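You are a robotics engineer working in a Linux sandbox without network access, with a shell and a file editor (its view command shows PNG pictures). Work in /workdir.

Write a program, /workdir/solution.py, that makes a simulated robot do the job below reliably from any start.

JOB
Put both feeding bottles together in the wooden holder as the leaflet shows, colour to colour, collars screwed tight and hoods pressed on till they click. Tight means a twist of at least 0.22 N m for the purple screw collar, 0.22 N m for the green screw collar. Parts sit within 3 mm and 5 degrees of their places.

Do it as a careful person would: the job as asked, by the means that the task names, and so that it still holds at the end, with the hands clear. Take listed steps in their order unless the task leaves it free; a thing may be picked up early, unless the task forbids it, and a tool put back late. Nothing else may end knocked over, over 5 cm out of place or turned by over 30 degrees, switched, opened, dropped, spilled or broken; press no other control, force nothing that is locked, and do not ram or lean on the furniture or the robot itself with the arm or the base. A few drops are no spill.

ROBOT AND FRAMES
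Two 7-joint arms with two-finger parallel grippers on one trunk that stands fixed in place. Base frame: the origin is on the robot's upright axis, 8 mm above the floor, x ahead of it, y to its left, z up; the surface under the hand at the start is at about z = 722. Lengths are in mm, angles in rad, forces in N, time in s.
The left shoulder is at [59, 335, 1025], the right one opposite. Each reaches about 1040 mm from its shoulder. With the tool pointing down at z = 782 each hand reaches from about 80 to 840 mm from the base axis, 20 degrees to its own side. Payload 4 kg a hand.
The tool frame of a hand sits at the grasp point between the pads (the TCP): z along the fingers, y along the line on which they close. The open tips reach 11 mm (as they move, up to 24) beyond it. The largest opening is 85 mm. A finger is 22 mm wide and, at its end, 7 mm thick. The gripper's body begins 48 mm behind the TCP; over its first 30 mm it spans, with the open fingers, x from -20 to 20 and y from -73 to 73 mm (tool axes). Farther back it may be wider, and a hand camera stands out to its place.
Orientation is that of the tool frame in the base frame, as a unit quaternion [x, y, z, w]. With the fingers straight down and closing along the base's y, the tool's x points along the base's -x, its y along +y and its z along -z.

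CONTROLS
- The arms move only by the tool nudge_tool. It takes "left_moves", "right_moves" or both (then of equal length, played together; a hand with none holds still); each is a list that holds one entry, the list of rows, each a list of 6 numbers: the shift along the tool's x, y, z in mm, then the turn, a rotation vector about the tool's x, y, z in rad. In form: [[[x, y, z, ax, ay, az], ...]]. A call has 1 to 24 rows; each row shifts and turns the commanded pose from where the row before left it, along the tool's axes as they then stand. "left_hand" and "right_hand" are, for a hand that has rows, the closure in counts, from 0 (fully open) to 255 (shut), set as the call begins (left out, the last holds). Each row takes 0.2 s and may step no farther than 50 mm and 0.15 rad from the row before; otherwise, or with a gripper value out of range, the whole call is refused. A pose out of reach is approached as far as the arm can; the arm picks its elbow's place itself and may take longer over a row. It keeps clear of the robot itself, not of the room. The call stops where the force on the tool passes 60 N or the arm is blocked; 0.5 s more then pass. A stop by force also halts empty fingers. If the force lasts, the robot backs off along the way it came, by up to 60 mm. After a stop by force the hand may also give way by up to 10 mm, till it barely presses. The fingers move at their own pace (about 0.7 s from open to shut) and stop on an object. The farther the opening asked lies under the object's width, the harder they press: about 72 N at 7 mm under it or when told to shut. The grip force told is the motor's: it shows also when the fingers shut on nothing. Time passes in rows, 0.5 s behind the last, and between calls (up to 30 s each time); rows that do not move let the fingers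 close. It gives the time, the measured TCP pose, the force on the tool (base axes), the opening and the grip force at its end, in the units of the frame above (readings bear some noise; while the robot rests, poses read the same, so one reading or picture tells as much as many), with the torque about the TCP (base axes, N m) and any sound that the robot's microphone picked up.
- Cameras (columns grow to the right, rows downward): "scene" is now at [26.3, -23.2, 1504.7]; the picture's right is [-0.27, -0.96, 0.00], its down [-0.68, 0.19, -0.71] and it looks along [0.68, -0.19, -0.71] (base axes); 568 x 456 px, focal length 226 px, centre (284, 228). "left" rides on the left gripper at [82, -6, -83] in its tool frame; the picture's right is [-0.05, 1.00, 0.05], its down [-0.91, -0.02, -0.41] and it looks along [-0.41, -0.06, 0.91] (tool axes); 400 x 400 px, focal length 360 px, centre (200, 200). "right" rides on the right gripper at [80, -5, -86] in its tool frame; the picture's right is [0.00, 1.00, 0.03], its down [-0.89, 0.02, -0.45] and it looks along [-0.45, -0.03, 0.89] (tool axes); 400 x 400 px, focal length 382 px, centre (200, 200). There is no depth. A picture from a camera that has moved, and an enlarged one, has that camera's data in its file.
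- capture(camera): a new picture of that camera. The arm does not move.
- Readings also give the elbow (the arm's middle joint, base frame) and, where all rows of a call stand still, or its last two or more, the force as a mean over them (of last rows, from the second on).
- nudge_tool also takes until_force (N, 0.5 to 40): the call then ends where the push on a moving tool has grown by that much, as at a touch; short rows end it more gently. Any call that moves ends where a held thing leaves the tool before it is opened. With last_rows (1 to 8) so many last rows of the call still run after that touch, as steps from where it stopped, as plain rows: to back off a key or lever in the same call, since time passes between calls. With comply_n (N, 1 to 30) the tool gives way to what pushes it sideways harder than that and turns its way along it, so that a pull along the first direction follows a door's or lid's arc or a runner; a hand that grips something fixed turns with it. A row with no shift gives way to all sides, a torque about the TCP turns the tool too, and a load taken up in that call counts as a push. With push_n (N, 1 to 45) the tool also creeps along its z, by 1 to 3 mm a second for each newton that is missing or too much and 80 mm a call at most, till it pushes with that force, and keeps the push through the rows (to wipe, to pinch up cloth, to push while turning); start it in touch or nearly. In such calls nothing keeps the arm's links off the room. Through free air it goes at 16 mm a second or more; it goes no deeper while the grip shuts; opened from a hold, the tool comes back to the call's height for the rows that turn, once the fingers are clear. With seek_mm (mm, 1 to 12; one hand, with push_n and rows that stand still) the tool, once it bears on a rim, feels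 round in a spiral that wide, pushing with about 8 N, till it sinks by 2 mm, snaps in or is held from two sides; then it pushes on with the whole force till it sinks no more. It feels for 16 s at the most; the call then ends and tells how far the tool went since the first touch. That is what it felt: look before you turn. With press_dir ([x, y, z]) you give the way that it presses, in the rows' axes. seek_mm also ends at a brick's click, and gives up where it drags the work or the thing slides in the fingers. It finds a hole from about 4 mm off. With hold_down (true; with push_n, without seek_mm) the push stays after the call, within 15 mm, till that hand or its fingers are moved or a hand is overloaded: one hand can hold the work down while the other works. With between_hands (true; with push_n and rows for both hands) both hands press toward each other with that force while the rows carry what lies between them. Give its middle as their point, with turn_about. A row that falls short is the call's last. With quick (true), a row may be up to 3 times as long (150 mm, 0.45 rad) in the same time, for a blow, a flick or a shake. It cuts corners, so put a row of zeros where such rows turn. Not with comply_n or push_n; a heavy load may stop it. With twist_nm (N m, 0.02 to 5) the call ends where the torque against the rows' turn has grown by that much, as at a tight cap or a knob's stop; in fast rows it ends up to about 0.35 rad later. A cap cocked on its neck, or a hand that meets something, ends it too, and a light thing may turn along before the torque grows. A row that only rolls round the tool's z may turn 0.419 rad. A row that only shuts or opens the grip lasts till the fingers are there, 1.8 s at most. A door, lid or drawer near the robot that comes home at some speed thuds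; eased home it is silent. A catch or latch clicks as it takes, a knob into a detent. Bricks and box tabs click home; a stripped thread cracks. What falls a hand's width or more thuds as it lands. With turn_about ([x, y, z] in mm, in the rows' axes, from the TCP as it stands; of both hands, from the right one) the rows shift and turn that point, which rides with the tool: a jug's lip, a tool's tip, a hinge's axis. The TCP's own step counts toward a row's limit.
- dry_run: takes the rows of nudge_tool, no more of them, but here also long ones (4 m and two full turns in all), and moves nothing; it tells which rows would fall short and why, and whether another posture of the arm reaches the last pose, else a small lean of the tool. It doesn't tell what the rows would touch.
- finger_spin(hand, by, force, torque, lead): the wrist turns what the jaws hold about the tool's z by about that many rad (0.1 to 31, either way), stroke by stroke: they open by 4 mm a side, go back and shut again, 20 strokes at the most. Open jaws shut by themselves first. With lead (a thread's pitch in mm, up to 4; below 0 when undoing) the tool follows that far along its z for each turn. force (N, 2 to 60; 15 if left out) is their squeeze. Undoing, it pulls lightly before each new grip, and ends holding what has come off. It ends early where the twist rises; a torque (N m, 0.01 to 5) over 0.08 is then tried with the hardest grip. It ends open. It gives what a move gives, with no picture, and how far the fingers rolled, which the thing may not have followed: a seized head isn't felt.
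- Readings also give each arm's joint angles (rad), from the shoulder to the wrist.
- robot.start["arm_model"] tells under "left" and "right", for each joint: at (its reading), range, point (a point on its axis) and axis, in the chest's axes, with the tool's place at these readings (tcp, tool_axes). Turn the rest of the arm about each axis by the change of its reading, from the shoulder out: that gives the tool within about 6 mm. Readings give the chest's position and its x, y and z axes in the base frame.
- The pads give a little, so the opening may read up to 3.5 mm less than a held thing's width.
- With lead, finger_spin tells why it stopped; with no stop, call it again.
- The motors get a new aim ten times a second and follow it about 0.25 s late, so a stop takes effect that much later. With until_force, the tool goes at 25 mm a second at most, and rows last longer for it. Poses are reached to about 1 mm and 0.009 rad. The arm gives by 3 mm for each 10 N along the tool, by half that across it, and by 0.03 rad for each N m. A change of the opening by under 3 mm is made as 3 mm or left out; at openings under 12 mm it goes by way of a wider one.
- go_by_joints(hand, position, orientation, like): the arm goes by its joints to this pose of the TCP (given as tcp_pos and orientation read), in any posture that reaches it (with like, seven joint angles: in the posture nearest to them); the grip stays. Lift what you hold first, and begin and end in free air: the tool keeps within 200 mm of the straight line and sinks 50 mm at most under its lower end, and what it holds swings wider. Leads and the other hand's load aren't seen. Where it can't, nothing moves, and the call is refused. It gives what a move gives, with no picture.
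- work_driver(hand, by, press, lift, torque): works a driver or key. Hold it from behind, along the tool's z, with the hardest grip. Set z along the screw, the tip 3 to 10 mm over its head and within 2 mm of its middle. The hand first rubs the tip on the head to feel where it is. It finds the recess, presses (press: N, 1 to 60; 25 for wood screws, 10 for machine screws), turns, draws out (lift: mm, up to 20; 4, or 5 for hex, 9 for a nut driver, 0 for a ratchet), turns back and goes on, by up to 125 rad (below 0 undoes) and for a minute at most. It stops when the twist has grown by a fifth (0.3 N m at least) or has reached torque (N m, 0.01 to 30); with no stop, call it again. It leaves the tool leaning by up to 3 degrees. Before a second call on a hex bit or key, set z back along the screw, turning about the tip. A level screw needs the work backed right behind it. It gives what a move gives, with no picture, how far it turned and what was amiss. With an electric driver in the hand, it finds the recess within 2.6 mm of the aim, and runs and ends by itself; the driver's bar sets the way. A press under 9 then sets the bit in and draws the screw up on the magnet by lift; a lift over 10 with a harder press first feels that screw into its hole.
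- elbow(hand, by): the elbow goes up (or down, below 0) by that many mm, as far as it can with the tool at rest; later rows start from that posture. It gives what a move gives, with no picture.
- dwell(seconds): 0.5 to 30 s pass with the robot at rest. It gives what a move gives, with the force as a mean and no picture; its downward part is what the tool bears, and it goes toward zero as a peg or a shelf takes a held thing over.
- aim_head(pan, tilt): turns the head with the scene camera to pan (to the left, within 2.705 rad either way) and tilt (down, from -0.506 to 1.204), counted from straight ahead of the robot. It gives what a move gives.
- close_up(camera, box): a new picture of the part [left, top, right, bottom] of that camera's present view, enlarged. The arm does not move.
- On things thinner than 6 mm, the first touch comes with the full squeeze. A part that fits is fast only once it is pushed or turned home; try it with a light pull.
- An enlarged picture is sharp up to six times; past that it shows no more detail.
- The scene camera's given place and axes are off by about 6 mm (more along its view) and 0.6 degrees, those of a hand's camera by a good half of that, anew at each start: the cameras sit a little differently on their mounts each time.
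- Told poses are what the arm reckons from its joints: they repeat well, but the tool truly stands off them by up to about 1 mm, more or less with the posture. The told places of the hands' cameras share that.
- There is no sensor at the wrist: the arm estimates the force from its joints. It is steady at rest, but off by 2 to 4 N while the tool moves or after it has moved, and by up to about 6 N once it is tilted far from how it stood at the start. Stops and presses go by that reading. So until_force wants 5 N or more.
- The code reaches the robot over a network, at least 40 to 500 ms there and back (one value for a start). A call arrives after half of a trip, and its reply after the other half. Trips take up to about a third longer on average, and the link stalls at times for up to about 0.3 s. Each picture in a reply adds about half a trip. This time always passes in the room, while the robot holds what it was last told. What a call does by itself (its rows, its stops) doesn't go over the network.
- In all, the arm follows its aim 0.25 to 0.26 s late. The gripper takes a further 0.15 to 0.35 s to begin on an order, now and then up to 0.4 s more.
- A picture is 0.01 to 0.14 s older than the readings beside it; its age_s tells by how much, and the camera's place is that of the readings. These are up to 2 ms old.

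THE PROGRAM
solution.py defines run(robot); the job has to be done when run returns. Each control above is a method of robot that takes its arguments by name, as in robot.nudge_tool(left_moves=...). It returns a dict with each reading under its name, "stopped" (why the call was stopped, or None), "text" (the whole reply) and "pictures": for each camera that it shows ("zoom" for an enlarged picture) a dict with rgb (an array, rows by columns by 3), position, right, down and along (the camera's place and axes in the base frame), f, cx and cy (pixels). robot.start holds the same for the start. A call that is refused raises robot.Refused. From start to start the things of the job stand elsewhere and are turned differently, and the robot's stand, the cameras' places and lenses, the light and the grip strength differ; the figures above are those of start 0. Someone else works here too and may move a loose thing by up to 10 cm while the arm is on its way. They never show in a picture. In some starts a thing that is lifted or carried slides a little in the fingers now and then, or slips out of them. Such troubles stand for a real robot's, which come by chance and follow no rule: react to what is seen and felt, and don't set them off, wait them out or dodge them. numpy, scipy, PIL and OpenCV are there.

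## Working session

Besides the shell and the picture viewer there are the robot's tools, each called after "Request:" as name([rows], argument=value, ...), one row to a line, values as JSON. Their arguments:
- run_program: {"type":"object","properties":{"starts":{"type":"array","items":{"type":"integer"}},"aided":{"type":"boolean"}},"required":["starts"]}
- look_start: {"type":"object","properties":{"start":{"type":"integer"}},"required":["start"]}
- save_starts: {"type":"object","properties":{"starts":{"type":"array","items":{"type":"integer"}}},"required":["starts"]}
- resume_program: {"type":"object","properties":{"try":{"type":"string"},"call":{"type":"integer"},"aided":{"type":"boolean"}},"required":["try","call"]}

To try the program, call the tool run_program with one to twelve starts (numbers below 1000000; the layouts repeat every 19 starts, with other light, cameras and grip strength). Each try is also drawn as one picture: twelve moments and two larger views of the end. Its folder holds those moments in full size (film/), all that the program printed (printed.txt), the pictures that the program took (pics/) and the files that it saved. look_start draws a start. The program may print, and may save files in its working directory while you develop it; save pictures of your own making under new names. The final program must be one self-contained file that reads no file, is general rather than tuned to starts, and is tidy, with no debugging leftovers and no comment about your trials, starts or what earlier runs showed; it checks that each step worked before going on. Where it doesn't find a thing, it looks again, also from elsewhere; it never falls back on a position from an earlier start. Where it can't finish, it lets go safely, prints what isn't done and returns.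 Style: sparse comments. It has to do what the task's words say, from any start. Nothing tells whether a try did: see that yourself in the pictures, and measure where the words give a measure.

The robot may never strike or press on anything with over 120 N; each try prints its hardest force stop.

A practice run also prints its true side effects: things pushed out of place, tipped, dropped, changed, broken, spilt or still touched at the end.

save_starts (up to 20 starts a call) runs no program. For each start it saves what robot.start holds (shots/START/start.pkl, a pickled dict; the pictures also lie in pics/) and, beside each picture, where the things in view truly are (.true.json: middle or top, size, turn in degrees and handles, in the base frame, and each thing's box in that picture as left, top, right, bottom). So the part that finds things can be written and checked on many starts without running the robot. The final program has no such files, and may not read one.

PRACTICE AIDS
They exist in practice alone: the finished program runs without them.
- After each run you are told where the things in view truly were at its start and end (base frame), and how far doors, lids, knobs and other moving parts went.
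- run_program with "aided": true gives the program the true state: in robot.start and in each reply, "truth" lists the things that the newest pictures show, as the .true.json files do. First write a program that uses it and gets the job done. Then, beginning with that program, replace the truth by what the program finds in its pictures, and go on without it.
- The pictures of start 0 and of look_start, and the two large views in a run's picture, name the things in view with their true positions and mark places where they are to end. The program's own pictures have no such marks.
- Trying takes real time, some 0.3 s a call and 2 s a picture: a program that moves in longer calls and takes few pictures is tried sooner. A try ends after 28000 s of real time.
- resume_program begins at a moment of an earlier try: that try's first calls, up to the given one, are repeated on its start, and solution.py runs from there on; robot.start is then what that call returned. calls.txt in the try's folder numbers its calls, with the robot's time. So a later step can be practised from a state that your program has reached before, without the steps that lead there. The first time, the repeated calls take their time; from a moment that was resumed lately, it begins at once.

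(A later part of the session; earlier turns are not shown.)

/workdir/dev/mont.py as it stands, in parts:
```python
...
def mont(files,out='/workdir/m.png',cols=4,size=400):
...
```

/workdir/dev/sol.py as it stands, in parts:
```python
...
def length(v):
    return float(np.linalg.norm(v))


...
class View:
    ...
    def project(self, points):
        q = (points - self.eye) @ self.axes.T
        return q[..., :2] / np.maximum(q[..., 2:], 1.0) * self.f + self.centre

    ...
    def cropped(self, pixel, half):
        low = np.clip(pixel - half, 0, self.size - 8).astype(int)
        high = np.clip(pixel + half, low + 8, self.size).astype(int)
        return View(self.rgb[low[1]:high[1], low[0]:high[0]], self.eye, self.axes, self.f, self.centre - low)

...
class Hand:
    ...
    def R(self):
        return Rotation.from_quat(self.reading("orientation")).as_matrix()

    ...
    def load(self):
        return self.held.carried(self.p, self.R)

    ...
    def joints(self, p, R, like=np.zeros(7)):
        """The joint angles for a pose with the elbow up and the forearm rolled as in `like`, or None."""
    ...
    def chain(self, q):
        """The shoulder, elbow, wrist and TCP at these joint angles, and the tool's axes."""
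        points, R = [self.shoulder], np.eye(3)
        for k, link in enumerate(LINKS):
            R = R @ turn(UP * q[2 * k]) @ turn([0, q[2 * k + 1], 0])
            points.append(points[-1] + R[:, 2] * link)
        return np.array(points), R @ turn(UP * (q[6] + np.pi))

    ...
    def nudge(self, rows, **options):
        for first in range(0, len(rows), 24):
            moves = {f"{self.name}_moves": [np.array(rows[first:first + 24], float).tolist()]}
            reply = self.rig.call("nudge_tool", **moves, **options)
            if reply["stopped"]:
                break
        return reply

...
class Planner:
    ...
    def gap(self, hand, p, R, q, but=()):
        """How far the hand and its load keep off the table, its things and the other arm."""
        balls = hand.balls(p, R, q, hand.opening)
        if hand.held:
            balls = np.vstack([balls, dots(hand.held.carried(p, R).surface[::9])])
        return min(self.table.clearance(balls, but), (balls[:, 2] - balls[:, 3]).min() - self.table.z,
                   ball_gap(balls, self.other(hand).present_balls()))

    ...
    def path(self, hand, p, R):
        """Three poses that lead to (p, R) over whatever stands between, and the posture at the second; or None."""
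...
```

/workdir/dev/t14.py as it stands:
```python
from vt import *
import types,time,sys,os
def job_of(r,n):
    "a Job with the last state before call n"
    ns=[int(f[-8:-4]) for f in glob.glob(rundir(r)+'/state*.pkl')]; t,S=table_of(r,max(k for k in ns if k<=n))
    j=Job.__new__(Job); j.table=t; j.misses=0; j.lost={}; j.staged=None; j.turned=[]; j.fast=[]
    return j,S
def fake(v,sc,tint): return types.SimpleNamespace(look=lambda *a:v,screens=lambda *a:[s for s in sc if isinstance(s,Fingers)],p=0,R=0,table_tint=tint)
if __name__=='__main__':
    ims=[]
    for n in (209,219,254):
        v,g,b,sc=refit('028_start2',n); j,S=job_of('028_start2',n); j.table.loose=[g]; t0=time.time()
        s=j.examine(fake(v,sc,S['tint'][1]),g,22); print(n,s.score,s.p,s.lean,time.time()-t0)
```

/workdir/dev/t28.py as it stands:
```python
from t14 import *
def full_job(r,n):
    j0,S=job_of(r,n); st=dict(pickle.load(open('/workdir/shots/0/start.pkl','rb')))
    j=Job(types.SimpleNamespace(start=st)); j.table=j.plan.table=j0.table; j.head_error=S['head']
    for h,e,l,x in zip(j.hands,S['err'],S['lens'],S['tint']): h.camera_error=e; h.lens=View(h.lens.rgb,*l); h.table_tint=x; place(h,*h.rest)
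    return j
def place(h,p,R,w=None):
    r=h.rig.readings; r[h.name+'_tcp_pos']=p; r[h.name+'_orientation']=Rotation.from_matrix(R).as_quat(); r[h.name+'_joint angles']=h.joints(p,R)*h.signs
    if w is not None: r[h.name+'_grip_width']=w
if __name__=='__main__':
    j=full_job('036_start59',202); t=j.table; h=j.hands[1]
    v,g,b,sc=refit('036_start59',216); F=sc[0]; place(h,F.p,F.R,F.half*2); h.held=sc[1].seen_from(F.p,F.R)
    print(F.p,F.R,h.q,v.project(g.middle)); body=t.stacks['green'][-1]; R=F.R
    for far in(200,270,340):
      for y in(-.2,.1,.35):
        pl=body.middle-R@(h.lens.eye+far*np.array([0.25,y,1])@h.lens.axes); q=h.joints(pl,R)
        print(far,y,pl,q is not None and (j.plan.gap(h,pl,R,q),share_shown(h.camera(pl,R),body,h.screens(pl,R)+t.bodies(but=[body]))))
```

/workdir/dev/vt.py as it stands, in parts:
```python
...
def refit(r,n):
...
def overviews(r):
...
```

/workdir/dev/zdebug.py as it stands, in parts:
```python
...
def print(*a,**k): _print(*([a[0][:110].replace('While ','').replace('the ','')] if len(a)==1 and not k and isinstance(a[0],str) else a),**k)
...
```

View /workdir/dev/m.png

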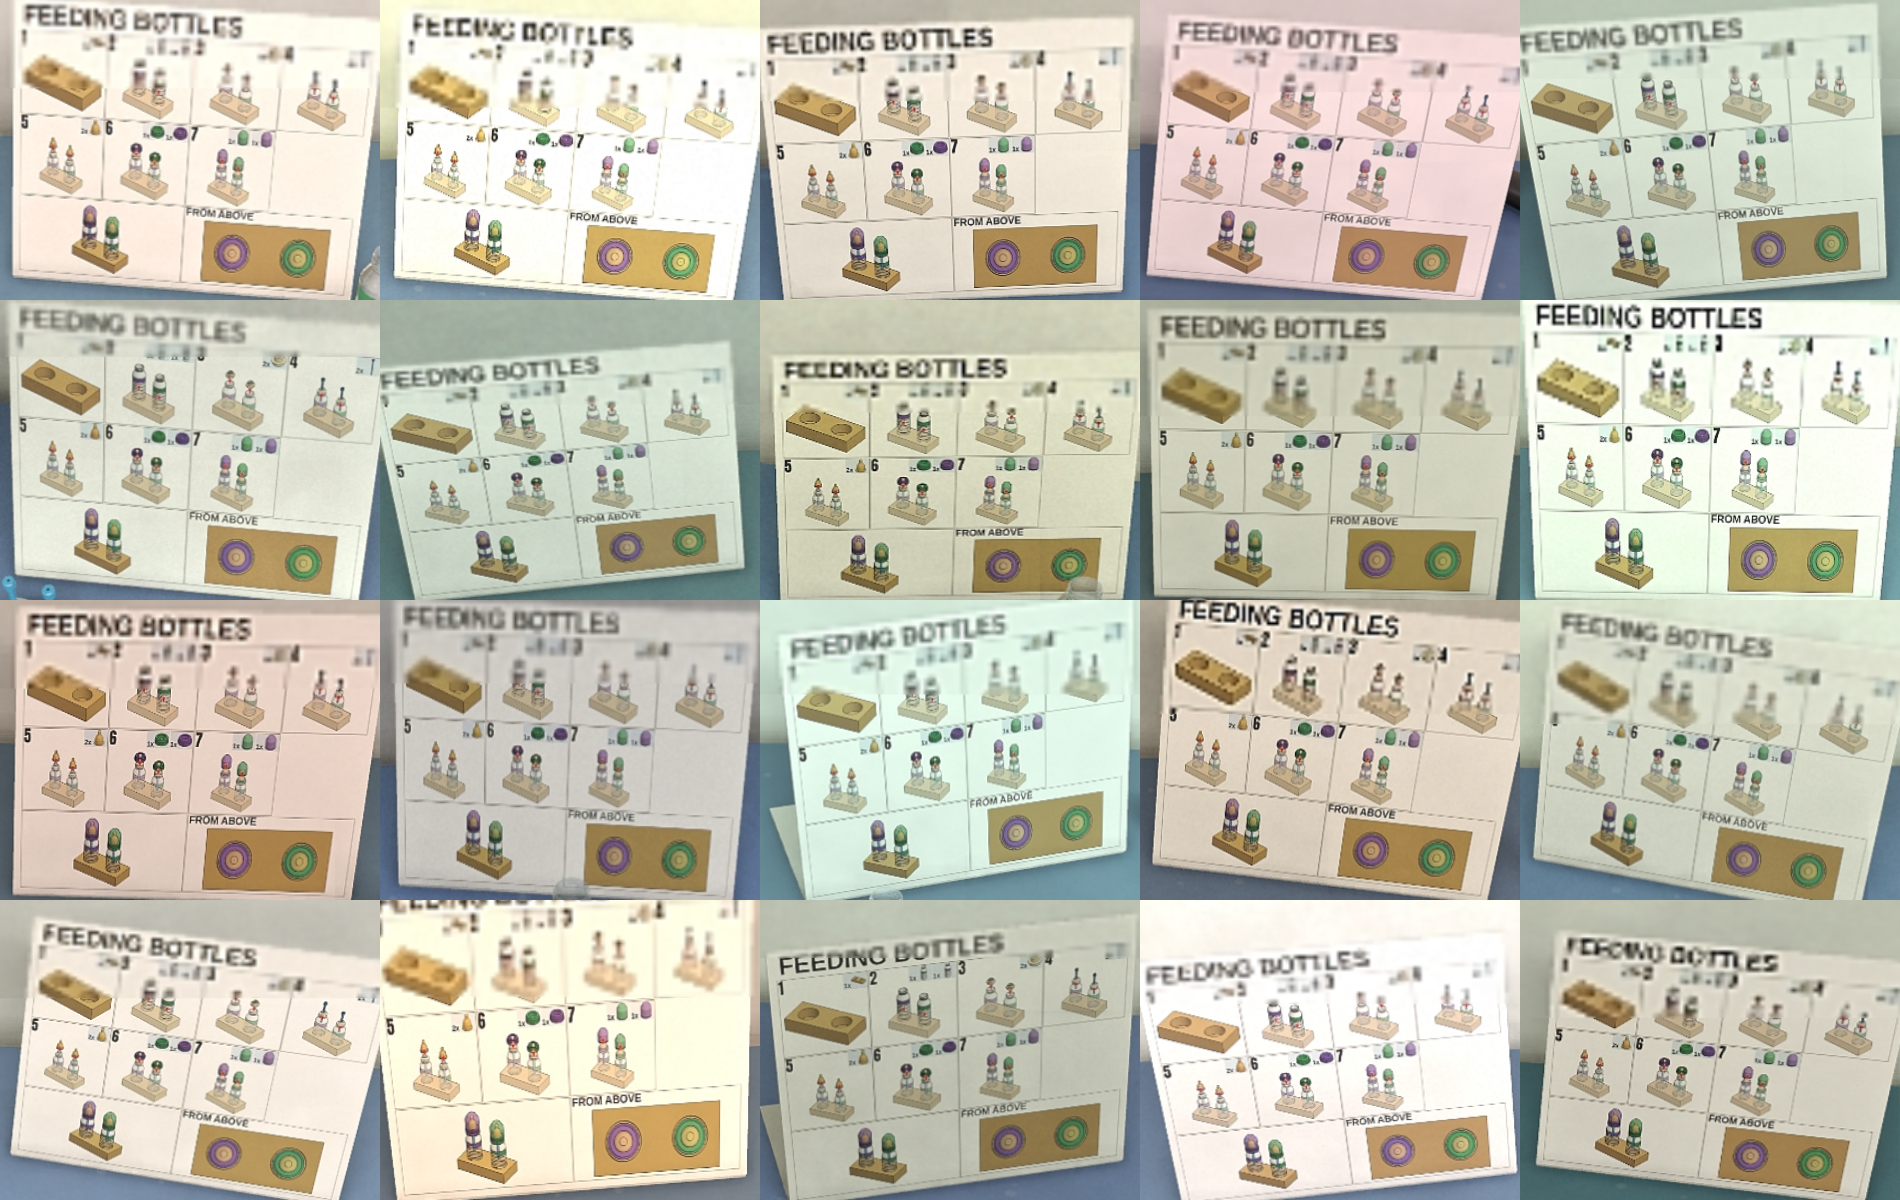

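Request:
run_program(starts=[217,218,220,221,222,223], aided=true)

```text
start 217: the program ran to its end; ended at 1776 s after 981 calls; force stops 0; side effects: none; picture: runs/045_start217/film.png
truly, at the start (base frame, mm): bottle holder middle [632.0, -6.0, 747.0], turned 167.0 degrees; purple feeding bottle middle [555.0, 95.0, 787.0], turned 70.0 degrees; vent insert middle [578.0, 287.0, 739.0], turned -62.0 degrees; vent tube middle [689.0, 383.0, 782.0], turned 2.0 degrees; latex teat middle [871.0, -347.0, 751.0], turned 46.0 degrees; green feeding bottle middle [645.0, 142.0, 787.0], turned 67.0 degrees; vent insert middle [612.0, -296.0, 739.0], turned -1.0 degrees; vent tube middle [691.0, 336.0, 782.0], turned -28.0 degrees; latex teat middle [475.0, 71.0, 751.0], turned 131.0 degrees; purple screw collar middle [537.0, 359.0, 739.0], turned 53.0 degrees; purple bottle hood middle [932.0, -222.0, 755.0], turned -163.0 degrees; green screw collar middle [485.0, -190.0, 739.0], turned 168.0 degrees; green bottle hood middle [679.0, 266.0, 755.0], turned 137.0 degrees; tube stand middle [690.0, 359.0, 747.0], turned -88.0 degrees
truly, at the end (base frame, mm): bottle holder middle [632.0, -7.0, 747.0], turned 167.0 degrees; purple feeding bottle middle [586.0, 4.0, 796.0], turned 70.0 degrees; vent tube middle [586.0, 5.0, 827.0], turned -50.0 degrees; latex teat middle [677.0, -17.0, 877.0], turned -40.0 degrees; green feeding bottle middle [677.0, -17.0, 796.0], turned 42.0 degrees; vent tube middle [677.0, -17.0, 827.0], turned 142.0 degrees; latex teat middle [586.0, 5.0, 876.0], turned 120.0 degrees; purple screw collar middle [586.0, 4.0, 851.0], turned -101.0 degrees; purple bottle hood middle [932.0, -222.0, 755.0], turned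 -163.0 degrees; green screw collar middle [677.0, -17.0, 851.0], turned 80.0 degrees; green bottle hood middle [633.0, 157.0, 753.0], turned -138.0 degrees
placing green bottle: injected drop
placing insert of green bottle: injected drop
placing insert of purple bottle: injected drop
placing tube of purple bottle: injected drop
placing green collar: injected drop
placing green hood: injected drop
placing green hood: hood is not where it was seen
placing green hood: hood is not where it was seen
placing green hood: hood is not where it was seen
placing green hood: hood is not where it was seen
placing green hood: hood is not where it was seen
placing green hood: hood is not where it was seen
placing green hood: hood is not where it was seen
placing green hood: hood is not where it was seen
placing green hood: hood is not where it was seen
Not done: placing green hood, fastening green hood, placing purple hood, fastening purple hood
real 3417 cpu 267

start 218: the program ran to its end; ended at 1093 s after 537 calls; force stops 0; side effects: fb insert0 on the floor; picture: runs/045_start218/film.png
truly, at the start (base frame, mm): bottle holder middle [506.0, -63.0, 742.0], turned -52.0 degrees; purple feeding bottle middle [657.0, 346.0, 783.0], turned -138.0 degrees; vent insert middle [387.0, -43.0, 735.0], turned 40.0 degrees; vent tube middle [580.0, 199.0, 778.0], turned 103.0 degrees; latex teat middle [501.0, -330.0, 747.0], turned 170.0 degrees; green feeding bottle middle [415.0, -198.0, 783.0], turned -176.0 degrees; vent insert middle [785.0, -312.0, 735.0], turned -178.0 degrees; vent tube middle [568.0, 153.0, 778.0], turned -131.0 degrees; latex teat middle [543.0, -488.0, 747.0], turned 12.0 degrees; purple screw collar middle [464.0, 114.0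, 734.0], turned 14.0 degrees; purple bottle hood middle [402.0, 344.0, 751.0], turned 75.0 degrees; green screw collar middle [411.0, 185.0, 734.0], turned -129.0 degrees; green bottle hood middle [343.0, 227.0, 751.0], turned 61.0 degrees; tube stand middle [574.0, 176.0, 742.0], turned -105.0 degrees; leaflet middle [742.0, -8.0, 863.0], turned -97.0 degrees
truly, at the end (base frame, mm): bottle holder middle [506.0, -63.0, 742.0], turned -52.0 degrees; purple feeding bottle middle [477.0, -25.0, 792.0], turned 176.0 degrees; vent tube middle [580.0, 199.0, 778.0], turned 103.0 degrees; latex teat middle [501.0, -330.0, 747.0], turned 170.0 degrees; green feeding bottle middle [536.0, -101.0, 792.0], turned 168.0 degrees; vent insert middle [536.0, -101.0, 852.0], turned 129.0 degrees; vent tube middle [568.0, 153.0, 778.0], turned -131.0 degrees; latex teat middle [543.0, -488.0, 747.0], turned 12.0 degrees; purple screw collar middle [464.0, 114.0, 734.0], turned 14.0 degrees; purple bottle hood middle [402.0, 344.0, 751.0], turned 75.0 degrees; green screw collar middle [411.0, 185.0, 734.0], turned -129.0 degrees; green bottle hood middle [343.0, 227.0, 751.0], turned 61.0 degrees
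placing insert of green bottle: insert is not where it was seen
placing insert of green bottle: injected drop
placing insert of purple bottle: injected drop
placing insert of purple bottle: insert is not where it was seen
placing insert of purple bottle: insert is not where it was seen
placing insert of purple bottle: insert is not where it was seen
fastening insert of purple bottle: insert has left its seat
fastening insert of purple bottle: insert is not where it was
fastening insert of purple bottle: insert is not where it was
fastening insert of purple bottle: insert has left its seat
placing insert of purple bottle: insert is out of reach
fastening insert of purple bottle: insert has left its seat
fastening insert of purple bottle: insert has left its seat
fastening insert of purple bottle: insert has left its seat
fastening insert of purple bottle: insert has left its seat
fastening insert of purple bottle: insert is not where it was
fastening insert of purple bottle: insert is not where it was
Not done: fastening insert of purple bottle, placing tube of green bottle, fastening tube 
real 1435 cpu 310

start 220: the program ran to its end; ended at 3210 s after 2084 calls; force stops 0; side effects: none; picture: runs/045_start220/film.png
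truly, at the start (base frame, mm): bottle holder middle [615.0, -67.0, 750.0], turned -169.0 degrees; purple feeding bottle middle [525.0, -372.0, 795.0], turned -16.0 degrees; vent insert middle [586.0, 253.0, 742.0], turned 130.0 degrees; vent tube middle [729.0, 264.0, 790.0], turned -178.0 degrees; latex teat middle [777.0, 9.0, 756.0], turned 52.0 degrees; green feeding bottle middle [611.0, 194.0, 795.0], turned 50.0 degrees; vent insert middle [742.0, -400.0, 742.0], turned 139.0 degrees; vent tube middle [703.0, 220.0, 790.0], turned -17.0 degrees; latex teat middle [873.0, 368.0, 756.0], turned 118.0 degrees; purple screw collar middle [751.0, 139.0, 742.0], turned 26.0 degrees; purple bottle hood middle [539.0, 132.0, 760.0], turned 62.0 degrees; green screw collar middle [566.0, -453.0, 742.0], turned -79.0 degrees; green bottle hood middle [693.0, -299.0, 760.0], turned -170.0 degrees
truly, at the end (base frame, mm): bottle holder middle [615.0, -66.0, 750.0], turned -169.0 degrees; purple feeding bottle middle [666.0, -57.0, 806.0], turned 14.0 degrees; vent insert middle [667.0, -57.0, 871.0], turned -54.0 degrees; vent tube middle [565.0, -76.0, 840.0], turned -121.0 degrees; latex teat middle [777.0, 9.0, 756.0], turned 52.0 degrees; green feeding bottle middle [564.0, -77.0, 806.0], turned 132.0 degrees; vent insert middle [565.0, -76.0, 871.0], turned 170.0 degrees; vent tube middle [667.0, -57.0, 840.0], turned -32.0 degrees; latex teat middle [618.0, 61.0, 743.0], turned -94.0 degrees; purple screw collar middle [748.0, 143.0, 742.0], turned 25.0 degrees; purple bottle hood middle [539.0, 132.0, 760.0], turned 62.0 degrees; green screw collar middle [566.0, -453.0, 742.0], turned -79.0 degrees; green bottle hood middle [693.0, -299.0, 760.0], turned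 -170.0 degrees
placing green bottle: injected drop
placing green bottle: go_by_joints was refused: it found no way there; nothing moved
placing insert of purple bottle: injected drop
placing tube of purple bottle: injected drop
placing tube of green bottle: tube is not where it was seen
placing tube of green bottle: tube did not come up with hand
placing tube of green bottle: injected drop
placing tube of green bottle: tube is not where it was seen
placing tube of green bottle: right hand has no clear way
placing teat of purple bottle: injected drop
placing teat of purple bottle: teat cannot be gripped well
placing teat of purple bottle: teat cannot be gripped well
placing teat of purple bottle: teat cannot be gripped well
placing teat of purple bottle: teat cannot be gripped well
placing teat of purple bottle: teat cannot be gripped well
placing teat of purple bottle: teat cannot be gripped well
placing teat of purple bottle: teat cannot be gripped well
placing teat of purple bottle: teat cannot be gripped well
placing teat of purple bottle: teat cannot be gripped well
Not done: placing teat of purple bottle, fastening teat of purple bottle, placing teat of 
real 4410 cpu 686

start 221: the program ran to its end; ended at 2426 s after 1366 calls; force stops 0; side effects: fb hood1 on the floor; picture: runs/045_start221/film.png
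truly, at the start (base frame, mm): bottle holder middle [621.0, -93.0, 757.0], turned 24.0 degrees; purple feeding bottle middle [639.0, -197.0, 802.0], turned 111.0 degrees; vent insert middle [459.0, 353.0, 748.0], turned -122.0 degrees; vent tube middle [669.0, 253.0, 796.0], turned -159.0 degrees; latex teat middle [673.0, 407.0, 762.0], turned -141.0 degrees; green feeding bottle middle [455.0, 153.0, 802.0], turned -32.0 degrees; vent insert middle [701.0, -465.0, 748.0], turned -66.0 degrees; vent tube middle [683.0, 203.0, 796.0], turned 102.0 degrees; latex teat middle [538.0, -259.0, 762.0], turned 156.0 degrees; purple screw collar middle [616.0, 84.0, 748.0], turned -17.0 degrees; purple bottle hood middle [549.0, 257.0, 766.0], turned -119.0 degrees; green screw collar middle [736.0, -519.0, 748.0], turned -9.0 degrees; green bottle hood middle [738.0, -249.0, 766.0], turned 47.0 degrees; tube stand middle [676.0, 228.0, 757.0], turned -74.0 degrees
truly, at the end (base frame, mm): bottle holder middle [621.0, -92.0, 757.0], turned 24.0 degrees; purple feeding bottle middle [669.0, -70.0, 812.0], turned 124.0 degrees; latex teat middle [669.0, -70.0, 903.0], turned 152.0 degrees; green feeding bottle middle [574.0, -114.0, 812.0], turned -45.0 degrees; latex teat middle [574.0, -113.0, 903.0], turned 126.0 degrees; purple screw collar middle [669.0, -70.0, 874.0], turned -15.0 degrees; green screw collar middle [574.0, -114.0, 874.0], turned 38.0 degrees; green bottle hood middle [738.0, -249.0, 766.0], turned 47.0 degrees
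placing insert of purple bottle: injected drop
placing tube of green bottle: injected drop
placing tube of green bottle: fingers missed tube
placing tube of green bottle: fingers missed tube
placing tube of green bottle: fingers missed tube
placing purple hood: injected drop
placing purple hood: hood is nowhere to be seen
placing purple hood: hood is nowhere to be seen
placing purple hood: hood is nowhere to be seen
placing purple hood: hood is nowhere to be seen
placing purple hood: hood is nowhere to be seen
placing purple hood: hood is nowhere to be seen
placing purple hood: hood is nowhere to be seen
placing purple hood: hood is nowhere to be seen
placing purple hood: hood is nowhere to be seen
Not done: placing purple hood, fastening purple hood, placing green hood, fastening green hood
real 3660 cpu 332

start 222: the program ran to its end; ended at 1781 s after 835 calls; force stops 0; side effects: none; picture: runs/045_start222/film.png
truly, at the start (base frame, mm): bottle holder middle [673.0, -92.0, 756.0], turned 86.0 degrees; purple feeding bottle middle [563.0, -220.0, 801.0], turned 100.0 degrees; vent insert middle [500.0, -120.0, 747.0], turned -109.0 degrees; vent tube middle [698.0, 215.0, 796.0], turned -123.0 degrees; latex teat middle [532.0, -349.0, 761.0], turned -129.0 degrees; green feeding bottle middle [685.0, 72.0, 801.0], turned -151.0 degrees; vent insert middle [633.0, -437.0, 747.0], turned 57.0 degrees; vent tube middle [679.0, 165.0, 796.0], turned 72.0 degrees; latex teat middle [447.0, -186.0, 761.0], turned -108.0 degrees; purple screw collar middle [833.0, 175.0, 747.0], turned -138.0 degrees; purple bottle hood middle [686.0, -313.0, 765.0], turned -155.0 degrees; green screw collar middle [579.0, -504.0, 747.0], turned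 -152.0 degrees; green bottle hood middle [566.0, 291.0, 765.0], turned -77.0 degrees; tube stand middle [689.0, 190.0, 756.0], turned -111.0 degrees
truly, at the end (base frame, mm): bottle holder middle [703.0, -156.0, 756.0], turned 55.0 degrees; purple feeding bottle middle [734.0, -112.0, 812.0], turned 81.0 degrees; vent tube middle [734.0, -111.0, 847.0], turned -145.0 degrees; green feeding bottle middle [683.0, -194.0, 824.0], turned 144.0 degrees; vent tube middle [689.0, -191.0, 858.0], turned -16.0 degrees; purple screw collar middle [734.0, -112.0, 873.0], turned -148.0 degrees; purple bottle hood middle [734.0, -112.0, 904.0], turned 121.0 degrees; green screw collar middle [694.0, -189.0, 884.0], turned -111.0 degrees; green bottle hood middle [700.0, -186.0, 914.0], turned -155.0 degrees
placing insert of green bottle: injected drop
placing purple collar: collar is not where it was seen
fastening green collar: collar is not where it was
placing purple hood: injected drop
placing purple hood: hood is not where it was seen
placing purple hood: hood is not where it was seen
placing purple hood: hood is not where it was seen
placing purple hood: hood is not where it was seen
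placing purple hood: hood is not where it was seen
Both bottles are put together.
real 3227 cpu 214

start 223: the program ran to its end; ended at 1742 s after 978 calls; force stops 0; side effects: none; picture: runs/045_start223/film.png
truly, at the start (base frame, mm): bottle holder middle [594.0, -240.0, 739.0], turned 176.0 degrees; purple feeding bottle middle [649.0, -37.0, 782.0], turned -151.0 degrees; vent insert middle [569.0, 366.0, 732.0], turned -130.0 degrees; vent tube middle [624.0, 184.0, 777.0], turned 20.0 degrees; latex teat middle [698.0, -340.0, 744.0], turned -135.0 degrees; green feeding bottle middle [764.0, -245.0, 782.0], turned -179.0 degrees; vent insert middle [512.0, -386.0, 732.0], turned 18.0 degrees; vent tube middle [615.0, 135.0, 777.0], turned 102.0 degrees; latex teat middle [484.0, -91.0, 744.0], turned -55.0 degrees; purple screw collar middle [663.0, -528.0, 731.0], turned -156.0 degrees; purple bottle hood middle [773.0, -106.0, 748.0], turned 174.0 degrees; green screw collar middle [583.0, 254.0, 731.0], turned -128.0 degrees; green bottle hood middle [792.0, 214.0, 748.0], turned 8.0 degrees; tube stand middle [620.0, 159.0, 739.0], turned -100.0 degrees
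truly, at the end (base frame, mm): bottle holder middle [593.0, -239.0, 739.0], turned 175.0 degrees; purple feeding bottle middle [544.0, -235.0, 791.0], turned -60.0 degrees; vent insert middle [545.0, -234.0, 853.0], turned 177.0 degrees; vent tube middle [544.0, -234.0, 824.0], turned -17.0 degrees; green feeding bottle middle [642.0, -243.0, 791.0], turned -167.0 degrees; vent tube middle [642.0, -243.0, 824.0], turned 69.0 degrees; latex teat middle [643.0, -243.0, 876.0], turned -70.0 degrees; purple screw collar middle [544.0, -235.0, 849.0], turned 160.0 degrees; purple bottle hood middle [544.0, -235.0, 878.0], turned 174.0 degrees; green screw collar middle [642.0, -243.0, 849.0], turned 139.0 degrees; green bottle hood middle [642.0, -243.0, 878.0], turned 16.0 degrees
placing purple bottle: injected drop
placing purple bottle: fingers met something beside bottle
placing purple bottle: fingers met something beside bottle
placing purple bottle: fingers met something beside bottle
placing teat of green bottle: teat did not come up with hand
placing teat of green bottle: injected drop
placing purple collar: injected drop
placing green hood: injected drop
Both bottles are put together.
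real 3353 cpu 214
```

```bash
cd /workdir/dev; ./sc 045_start222 | cut -c1-900; W=150 ./lg 045_start222 380 900 | grep -v "TWIST\|read_over\|grip ->" | sed 's/ERR ((/E/; s/nudge_tool //' | grep -A62 -B9 "TROUBLE in examine_fixed\|TROUBLE in seated\|TROUBLE in screw" | head -90
```

```text
z 737.6 s 1.050  | 286 push [tea 123.5 true 124.5] 18N:162.0 [tea 123.1 true 124.5] | 326 push [tea 124.1 true 124.5] 20N:161.8 [tea 123.7 true 124.5] | 377 purple (1.65(right1.440.152.09)(5.761.55)) [col 115.9 true 116.1] [col 115.8 true 116.1] ... -0.13@13 p0.05@5 p0.12@5 True [col 109.1 true 109.4] | 468 green (1.19(right0.7901.57)(6.151.40)) [col 115.3 true 116.1] | 486 green (1.29(right1.0501.57)(0.131.40)) [col 115.9 true 116.1] [col 115.4 true 116.1] ... p0.20 0.24@6 p0.11@4 p0.16@5 True [col 109.7 true 109.4] | 600 push [hoo 121.9 true 123.3] 44N:175.1 [hoo 118.2 true 121.4] | 820 push [hoo 120.6 true 123.3] 37N:175.4 [hoo 115.9 true 121.5]
455 t=944 put_on right green
458 fit teat 0.61 p [668.86 -143.14 878.35] moved [-0.47 0.21 -0. ] lean 0.001 E[1.85, 0.88, -0.49]), 4)
459 fit collar 0.71 p [647.58 -122. 947.97] moved [-0.29 0.71 -0.64] lean 0.001 E[-0.43, 1.01, -1.05]), 0)
465 lower -> short 0.6 off [0.49 0.37] F [0.8 -0.4 0.7]
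468 fit collar 0.74 p [669.16 -143.05 869.09] moved [0.3 0.09 5.13] lean 0.010 E[0.26, 0.98, -0.93]), 0)
468 seated -> True
468 t=966 screw green
468 screwing -> (1.19 (right 0.79 0 1.57) (6.15 1.40))
473 fit collar 0.19 p [668.58 -154.71 869.2 ] moved [-0.58 -11.66 0.11] lean 0.000 E[6.58, 5.28, -0.82]), 0)
473 TROUBLE in screw the collar is not where it was
473 t=984 recover True
483 t=996 review green
486 fit collar 0.70 p [661.42 -158.84 869.21] moved [-0.93 1.72 5.25] lean 0.009 E[-0.5 , 1.2 , -0.81]), 0)
486 seated -> True
486 t=1006 screw green
486 screwing -> (1.29 (right 1.05 0 1.57) (0.13 1.40))
492 fit collar 0.65 p [663.27 -159.5 869.89] moved [1.85 -0.66 0.68] lean 0.001 E[1.26, 0.5 , -0.13]), 0)
497 lower -> short -0.4 off [0.21 0.58] F [1.7 -3.5 5.3]
504 fit collar 0.66 p [661.73 -158.48 869.34] moved [-1.54 1.02 0.13] lean 0.001 E[-0.27, 0.52, -0.68]), 0)
506 lower -> short -0.9 off [-0.23 0.38] F [0.4 -0.1 2.3]
509 t=1059 run_down 1.57 False
563 run_down -> True
566 fit collar 0.70 p [660.96 -160.24 863.28] moved [-0.77 -1.76 -0.68] lean 0.011 E[-0.13, -0.17, 0.26]), 0)
566 seated -> True
569 t=1205 add hood green
569 t=1205 pick right hood/green[565.7 291.9 737.6]^0.00 0.79 0.45
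574 fit hood 0.72 p [567.61 293.57 737.9 ] moved [1.93 1.68 0.32] lean 0.052 E[0.27, 1.96, 1.22]), 0)
577 lower -> short -0.2 off [0.21 -0.23] F [-0.8 1.3 0.8]
578 fit hood 0.58 p [567.5 293.66 737.85] moved [-0.11 0.09 -0.04] lean 0.050 E[0.19, 2.1 , 1.18]), 0)
583 t=1240 put_on right green
587 fit collar 0.63 p [662.41 -159.72 863.48] moved [1.45 0.52 -0.48] lean 0.000 E[1.41, 0.28, 0.46]), 0)
588 fit hood 0.82 p [616.45 -200.76 942.55] moved [-1.89 0.81 -6.39] lean 0.023 E[-0.03, 0.83, -5.1 ]), 3)
596 lower -> short -0.1 off [-0.04 -0.3 ] F [-0.1 1.3 0.5]
600 fit hood 0.66 p [661.55 -160.1 873.04] moved [-0.86 -0.38 -3.53] lean 0.008 E[0.7 , 0.09, -4.6 ]), 0)
600 seated -> True
600 t=1268 push_home green
602 fit hood 0.56 p [660.83 -159.43 876.12] moved [-0.72 0.67 -0.45] lean 0.001 E[-0.17, 0.55, -1.52]), 0)
607 lower -> short 0.7 off [0.37 0.13] F [-1.2 1.2 3.6]
609 > right snap [663.6, -158.7, 956.3] [-6.5, -0.8, 43.8]
609 press -> ((35.3), True, ([663.6, -158.7, 956.3]), ([-6.5, -0.8, 43.8]), 'tip 175.1')
612 fit hood 0.62 p [661.75 -159.66 872.22] moved [0.92 -0.23 -4.34] lean 0.034 E[-1.22, 0.38, -3.43]), 0)
612 seated -> True
612 t=1290 add hood purple
612 t=1290 pick right hood/purple[688.5 -312.2 737.6]^0.00 0.79 0.15
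616 fit hood 0.74 p [687.34 -312.61 736.76] moved [-1.17 -0.38 -0.86] lean 0.007 E[1.26, 0.57, 0.13]), 0)
618 lower -> short -1.1 off [-0.6 0.11] F [0.3 0.9 0.6]
619 fit hood 0.69 p [686.72 -312.15 736.74] moved [-0.62 0.46 -0.02] lean 0.006 E[0.68, 1.02, 0.11]), 0)
624 t=1315 put_on right purple
626 INJECT drop hood/purple[670.6 -200.8 975.4]^0.01
627 TROUBLE in put_on injected drop
627 t=1322 recover True
637 t=1329 review purple
639 fit hood 0.20 p [647.43 -54.68 871.95] moved [0.76 -0.11 -4.62] lean 0.441 E[-14.31, 117.43, -6.4 ]), 0)
639 seated -> False
641 fit collar 0.68 p [646.36 -54.99 862.84] moved [-0.31 -0.43 -1.12] lean 0.009 E[0.37, 1.1 , -0.18]), 0)
641 seated -> True
641 t=1344 add hood purple
649 t=1351 hunt (hood purple)
652 fit hood 0.01 p [649.15 -253.07 755.88] moved [14.48 -8.88 -6.92] lean 0.814 E[2.04, -78.82, -128.64]), 0)
655 fit hood 0.59 p [633.44 -298.53 744.05] moved [15.53 16.83 -18.75] lean 0.301 E[-27.5 , -130.2 , -132.86]), 0)
655 hunt -> hood/purple[633.4 -298.5 744.1]^0.30:0.59
655 t=1368 pick right hood/purple[633.4 -298.5 744.1]^0.30 2.36 0
660 fit hood 0.02 p [650.59 -291.77 740.72] moved [17.15 6.76 -3.33] lean 0.270 E[-17.64, -120.23, -135.95]), 0)
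660 TROUBLE in pick the hood is not where it was seen
660 t=1384 recover False
670 t=1397 review purple
672 fit hood 0.19 p [684.07 -55.66 895.77] moved [11.35 2.19 19.21] lean 0.124 E[17.1 , 105.46, 19.92]), 0)
672 seated -> False
674 fit collar 0.64 p [671.57 -58.49 862.84] moved [-1.15 -0.63 -1.12] lean 0.007 E[-0.39, 0.57, -0.18]), 0)
674 seated -> True
674 t=1411 add hood purple
682 t=1419 hunt (hood purple)
```

```bash
cd /workdir/dev; W=130 ./lg 045_start222 641 830 | grep -v "TWIST\|grip ->\|recover\|review\| add " | sed 's/ERR ((/E/; s/nudge_tool //; s/stand\/[^:]*:[0-9.]*//; s/moved \[[^]]*\]//' | head -70; sed -n 469,474p ../runs/045_start222/calls.txt | tr '\n' ';'; sed -n 649,664p ../runs/045_start222/calls.txt | tr '\n' ';'; cat > t46.py <<'E'
from t28 import *
import glob
d='../runs/045_start222/'
ims=[np.array(Image.open(glob.glob(d+'f%04d_*.png'%n)[0])) for n in (468,473,655,660)]
j=full_job('045_start222',612)
for v in overviews('045_start222')[-6:-2]:
    ims.append(cv2.resize(v.cropped(v.project(np.array([660,-150,790.])),np.array([200,200])).rgb,(400,400)))
mont(ims,'m.png')
E
python3 t46.py
```

```text
641 fit collar 0.68 p [646.36 -54.99 862.84]  lean 0.009 E[0.37, 1.1 , -0.18]), 0)
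641 seated -> True
641 read_overview -> holder/[654.5 -107.6 737.6]^0.00:0.00 
649 read_overview -> holder/[654.5 -107.6 737.6]^0.00:0.00 
649 t=1351 hunt (hood purple)
652 fit hood 0.01 p [649.15 -253.07 755.88]  lean 0.814 E[2.04, -78.82, -128.64]), 0)
655 fit hood 0.59 p [633.44 -298.53 744.05]  lean 0.301 E[-27.5 , -130.2 , -132.86]), 0)
655 hunt -> hood/purple[633.4 -298.5 744.1]^0.30:0.59
655 t=1368 pick right hood/purple[633.4 -298.5 744.1]^0.30 2.36 0
660 fit hood 0.02 p [650.59 -291.77 740.72]  lean 0.270 E[-17.64, -120.23, -135.95]), 0)
660 TROUBLE in pick the hood is not where it was seen
670 read_overview -> holder/[671.3 -111.4 737.6]^0.00:0.00 
672 fit hood 0.19 p [684.07 -55.66 895.77]  lean 0.124 E[17.1 , 105.46, 19.92]), 0)
672 seated -> False
674 fit collar 0.64 p [671.57 -58.49 862.84]  lean 0.007 E[-0.39, 0.57, -0.18]), 0)
674 seated -> True
674 read_overview -> holder/[671.3 -111.4 737.6]^0.00:0.00 
682 read_overview -> holder/[671.3 -111.4 737.6]^0.00:0.00 
682 t=1419 hunt (hood purple)
685 fit hood 0.68 p [627.61 -82.85 756.24]  lean 0.402 E[-38.97, 70.31, -121.66]), 0)
685 hunt -> hood/purple[627.6 -82.9 756.2]^0.40:0.68
685 stopover -> (inf left 0 2.64 5.76 hood/purple[500. 0. 737.6]^0.00)
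685 t=1427 drag hood/purple[627.6 -82.9 756.2]^0.40
685 dragging -> (left [628.4 -93.7 808.8] R [-50. 0. 0.])
688 fit hood 0.12 p [647.34 -79.75 758.45]  lean 0.432 E[-20.45, 72.44, -119.79]), 0)
688 TROUBLE in drag the hood is not where it was seen
698 read_overview -> holder/[671.3 -111.4 737.6]^0.00:0.00 
700 fit hood 0.20 p [684.31 -55.62 896.81]  lean 0.131 E[17.07, 105.12, 20.93]), 0)
700 seated -> False
702 fit collar 0.67 p [671.73 -58.69 862.85]  lean 0.011 E[-0.28, 0.41, -0.17]), 0)
702 seated -> True
702 read_overview -> holder/[671.3 -111.4 737.6]^0.00:0.00 
702 t=1479 hunt (hood purple)
707 fit hood 0.67 p [635.8 -325.51 756.59]  lean 0.917 E[-28.77, -139.44, -130.15]), 0)
707 hunt -> hood/purple[635.8 -325.5 756.6]^0.92:0.67
707 t=1489 pick right hood/purple[635.8 -325.5 756.6]^0.92 -3.12 -0.70
710 > go_by_joints right thud [640.9, -300.2, 991.6] [0.0, 1.2, 0.1]
712 fit hood 0.07 p [618.6 -311.14 761.94]  lean 0.882 E[-78.79, -103.73, -134.03]), 13)
712 TROUBLE in pick the hood is not where it was seen
722 read_overview -> holder/[704.1 -154.8 737.6]^0.00:0.00  hood/purple[683.6 -60.1 737.6]^0.00
724 fit collar 0.67 p [733.36 -112.22 862.76]  lean 0.008 E[0.29, 0.76, -0.26]), 0)
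724 seated -> True
724 read_overview -> holder/[704.1 -154.8 737.6]^0.00:0.00  hood/purple[683.6 -60.1 737.6]^0.00
724 t=1531 pick right hood/purple[683.6 -60.1 737.6]^0.00 5.76 0.60
728 fit hood 0.62 p [670.98 -58.63 737.03]  lean 0.017 E[-2.19, -0.17, 3.38]), 119)
733 > right touch 11 [665.4, -53.6, 793.4] [-0.7, 0.0, -0.1]
734 lower -> short 0.5 off [-0.2 -1.71] F [1.1 -0.4 1.5]
735 fit hood 0.21 p [666.88 -62.84 737.03]  lean 0.017 E[0.71, 2.62, 2.38]), 119)
735 TROUBLE in pick the hood is not where it was seen
746 read_overview -> holder/[704.1 -154.8 737.6]^0.00:0.00  hood/purple[676.9 -67.1 737.6]^0.00
746 t=1570 hunt (hood purple)
749 fit hood 0.58 p [690.07 -55.68 778.28]  lean 2.115 E[1.38, 0.74, 0.59]), 119)
749 hunt -> hood/purple[690.1 -55.7 778.3]^2.12:0.58
749 stopover -> (5.29 left 1.90 0.48 6.28 hood/purple[483.7 16.3 758.1]^0.95)
749 t=1579 pick left hood/purple[690.1 -55.7 778.3]^2.12 0.48 1.90
753 fit hood 0.68 p [688.07 -57. 778.05]  lean 2.104 E[-0.81, -0.57, 0.64]), 119)
757 lower -> short 0.2 off [-0.47 0.78] F [0.1 0.7 3.1]
758 fit hood 0.76 p [687.24 -56.84 778.12]  lean 2.107 E[-1.56, -0.45, 0.63]), 119)
762 t=1620 set_down left hood/purple[483.7 16.3 758.1]^0.95 R
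766 fit hood 0.75 p [483.94 16.37 795.91]  lean 0.977 E[0.67, -1.14, -0.22]), 52)
770 lower -> short 0.2 off [-0.03 0.53] F [2.2 0.7 4.7]
772 t=1642 pick right hood/purple[483.8 16.8 758.1]^0.95 6.28 0.30
777 fit hood 0.02 p [472.46 22.21 772.18]  lean 0.933 E[-117.89, 17.65, 27.07]), 90)
777 TROUBLE in pick the hood is not where it was seen
787 read_overview -> holder/[704.1 -154.8 737.6]^0.00:0.00  hood/purple[621.6 14.8 762.8]^1.57:
789 fit collar 0.70 p [733.41 -112.27 862.69]  lean 0.006 E[0.36, 0.7 , -0.33]), 0)
789 seated -> True
789 read_overview -> holder/[704.1 -154.8 737.6]^0.00:0.00  hood/purple[621.6 14.8 762.8]^1.57:
789 t=1678 pick right hood/purple[621.6 14.8 762.8]^1.57 -3.14 -0.70
794 fit hood 0.65 p [620.16 16.05 763.83]  lean 1.624 E[2.09, 0.98, 0.32]), 90)
469 973.8 s go_by_joints;470 975.3 s nudge_tool;471 983.7 s go_by_joints;472 984.0 s close_up;473 986.4 s nudge_tool;474 988.3 s nudge_tool;649 1360.4 s go_by_joints;650 1360.8 s capture;651 1362.7 s close_up;652 1367.5 s nudge_tool;653 1367.8 s capture;654 1369.7 s close_up;655 1376.9 s nudge_tool;656 1378.0 s nudge_tool;657 1382.2 s go_by_joints;658 1384.1 s nudge_tool;659 1384.5 s close_up;660 1390.8 s nudge_tool;661 1392.6 s nudge_tool;662 1397.1 s go_by_joints;663 1397.6 s capture;664 1398.2 s close_up;
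```

View /workdir/dev/m.png

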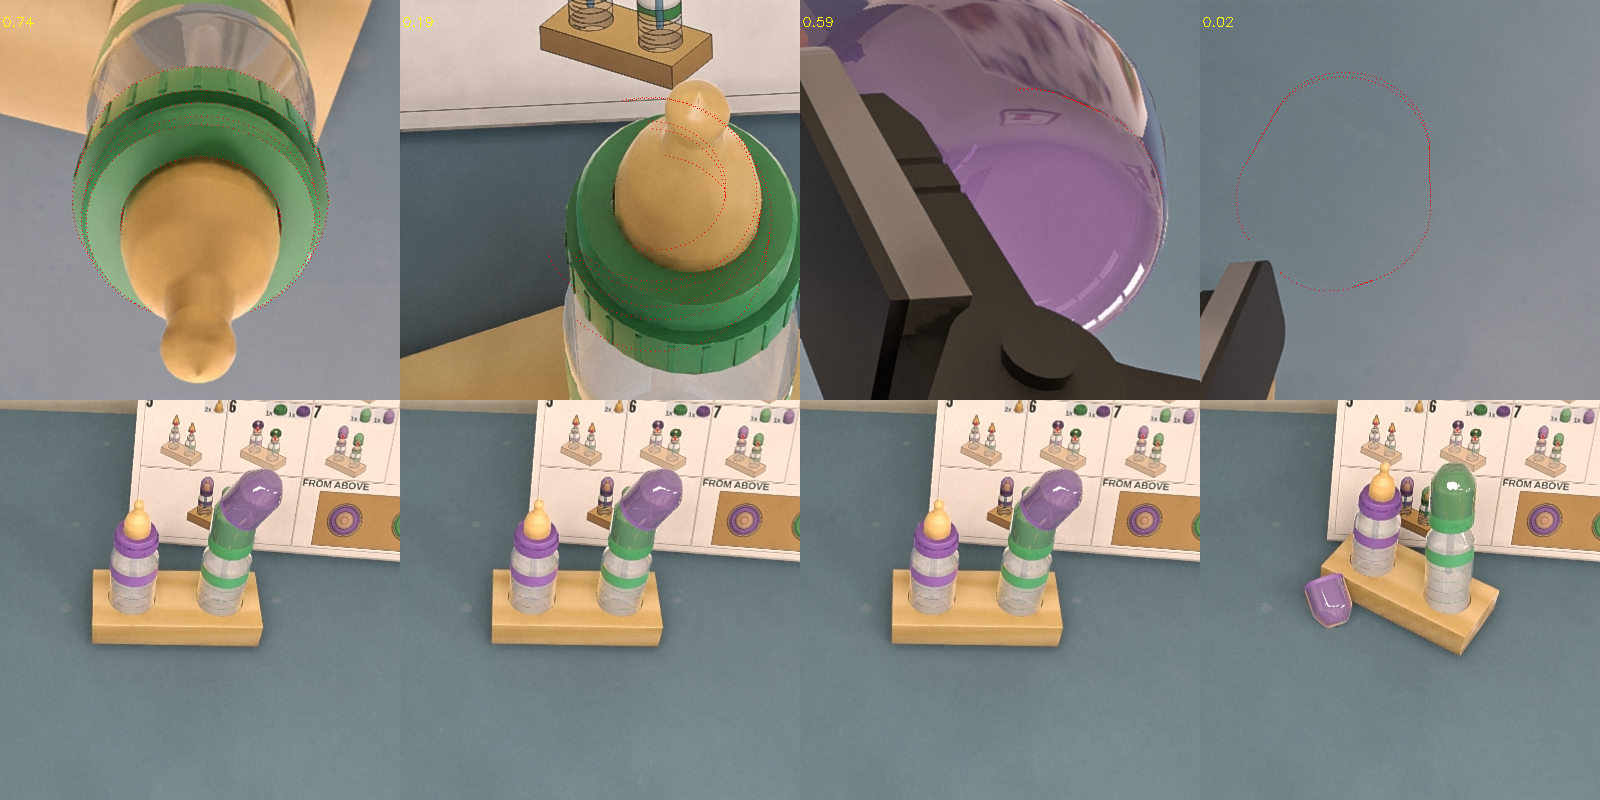

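```bash
cd /workdir/dev; cat > t47.py <<'E'
from t28 import *
r='045_start222'
j=full_job(r,468); t=j.table; L,h=j.hands
v,g,b,sc=refit(r,468); F=sc[0]; place(h,F.p,F.R,F.half*2); print(F.p,F.R[:,2],F.R[:,0],h.q,F.half*2)
def show(h,p,R):
    P=j.plan.path(h,p,R); print([x[0] for x in P[:3]],P[3])
    q0=h.joints(*P[0],h.q)
    print(' '.join('%.0f'%j.plan.gap(h,h.chain(q)[0][-1],h.chain(q)[1],q) for q in np.linspace(q0,P[3],40)))
show(h,*h.rest); place(h,*h.rest)
v,g,b,sc=refit(r,473); F=sc[0]; place(L,*L.rest,F.half*2); print(F.p,F.R[:,2],L.q); show(L,F.p,F.R)
E
python3 t47.py; ls ../runs/045_start222/film; grep -n "joint" ../runs/045_start222/calls.txt | sed -n 1,2p;  W=250 ./lg 045_start222 474 483 read_over | cut -c1-80; python3 -c "
import pickle,numpy as np
for n in(468,486,569):
  try:
    S=pickle.load(open('../runs/045_start222/state%04d.pkl'%n,'rb')); print(S['holder'][1],S['holder'][3][:,0],[s[0][1] for s in S['stacks'].values()])
  except Exception as e: pass"
```

```text
[ 670.4 -143.4  936.7] [-0.    0.01 -1.  ] [0.97 0.26 0.  ] [0.29 0.89 0.   0.82 0.01 1.43 0.03] 68.8
[array([ 670.4, -143.4,  966.7]), array([ 330.1, -518.9, 1059.6]), array([ 330.1, -518.9, 1059.6])] [-0.61  0.06  0.    1.75  0.    1.33 -0.01]
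38 33 34 39 47 58 62 68 74 80 80 80 80 80 80 80 80 80 80 80 80 80 80 80 80 80 80 80 80 80 80 80 80 80 80 80 80 80 80 80
[ 631.6 -141.8  960.2] [ 0.98 -0.13 -0.17] [0.61 0.06 0.   1.75 0.   1.33 0.01]
[array([ 330.1,  519.1, 1059.6]), array([ 631.6, -141.8,  960.2]), array([ 631.6, -141.8,  960.2])] [-1.01  0.93  0.    1.64 -1.05 -1.06  0.5 ]
80 80 80 80 80 80 80 80 80 80 80 80 80 80 80 80 80 80 80 80 80 80 80 80 80 80 80 77 70 63 56 53 44 35 31 30 28 28 34 39
00_0s.png
01_59s.png
02_124s.png
03_224s.png
04_344s.png
05_549s.png
06_786s.png
07_975s.png
08_1166s.png
09_1398s.png
10_1571s.png
11_1781s.png
2:2 9.6 s go_by_joints
3:3 17.8 s go_by_joints
483 read_overview -> holder/[654.5 -107.6 737.6]^0.00:0.00 stand/[688.4 190.4 73
[674.92092598 -90.65930613 737.58663114] [0.06638945 0.99779379 0.        ] [array([675.9825873 , -39.96982198, 748.09149418]), array([ 669.16398108, -143.05072047,  748.09149418])]
[ 654.5117367  -107.56461708  737.58663114] [-0.14637558  0.98922909  0.        ] [array([646.66969414, -54.56686502, 748.09149418]), array([ 660.95778288, -160.24154314,  748.09149418])]
```

```bash
cd /workdir/dev; cat >> t47.py <<'E'
q1=L.joints(F.p,F.R); a,b=L.p,F.p
for q in np.linspace(L.q,q1,14):
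    J,A=L.chain(q); u=np.clip((J[-1]-a)@(b-a)/((b-a)@(b-a)),0,1); print(J[-1].round(),J[-2].round(),round(length(J[-1]-a-u*(b-a))))
E
python3 t47.py | tail -14; grep -rl "go_by_joints" ../runs/0[01]*/printed.txt | head -3; grep -h "refused" ../runs/*/log.txt | cut -d' ' -f2- | cut -c1-220 | sort | uniq -c
```

```text
[ 330.  519. 1060.] [ 330.  519. 1369.] 0
[ 417.  493. 1043.] [ 372.  495. 1349.] 69
[ 498.  452. 1031.] [ 411.  462. 1327.] 126
[ 570.  399. 1022.] [ 444.  422. 1304.] 169
[ 631.  339. 1017.] [ 472.  376. 1280.] 199
[ 679.  273. 1012.] [ 492.  324. 1254.] 215
[ 714.  207. 1008.] [ 504.  268. 1227.] 220
[ 736.  141. 1004.] [ 506.  210. 1199.] 213
[746.  78. 998.] [ 500.  150. 1170.] 197
[745.  20. 991.] [ 483.   92. 1140.] 171
[731. -31. 982.] [ 457.   36. 1109.] 137
[708. -76. 974.] [ 422.  -16. 1078.] 97
[ 674. -113.  966.] [ 379.  -62. 1046.] 51
[ 632. -142.  960.] [ 330. -101. 1014.] 0
      9 TROUBLE in put_aside go_by_joints was refused: it found no way there; nothing moved
      2 TROUBLE in put_on go_by_joints was refused: it found no way there; nothing moved
      1 TROUBLE in recover go_by_joints was refused: it found no way there; nothing moved
      1 TROUBLE in set_down go_by_joints was refused: it found no way there; nothing moved
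```

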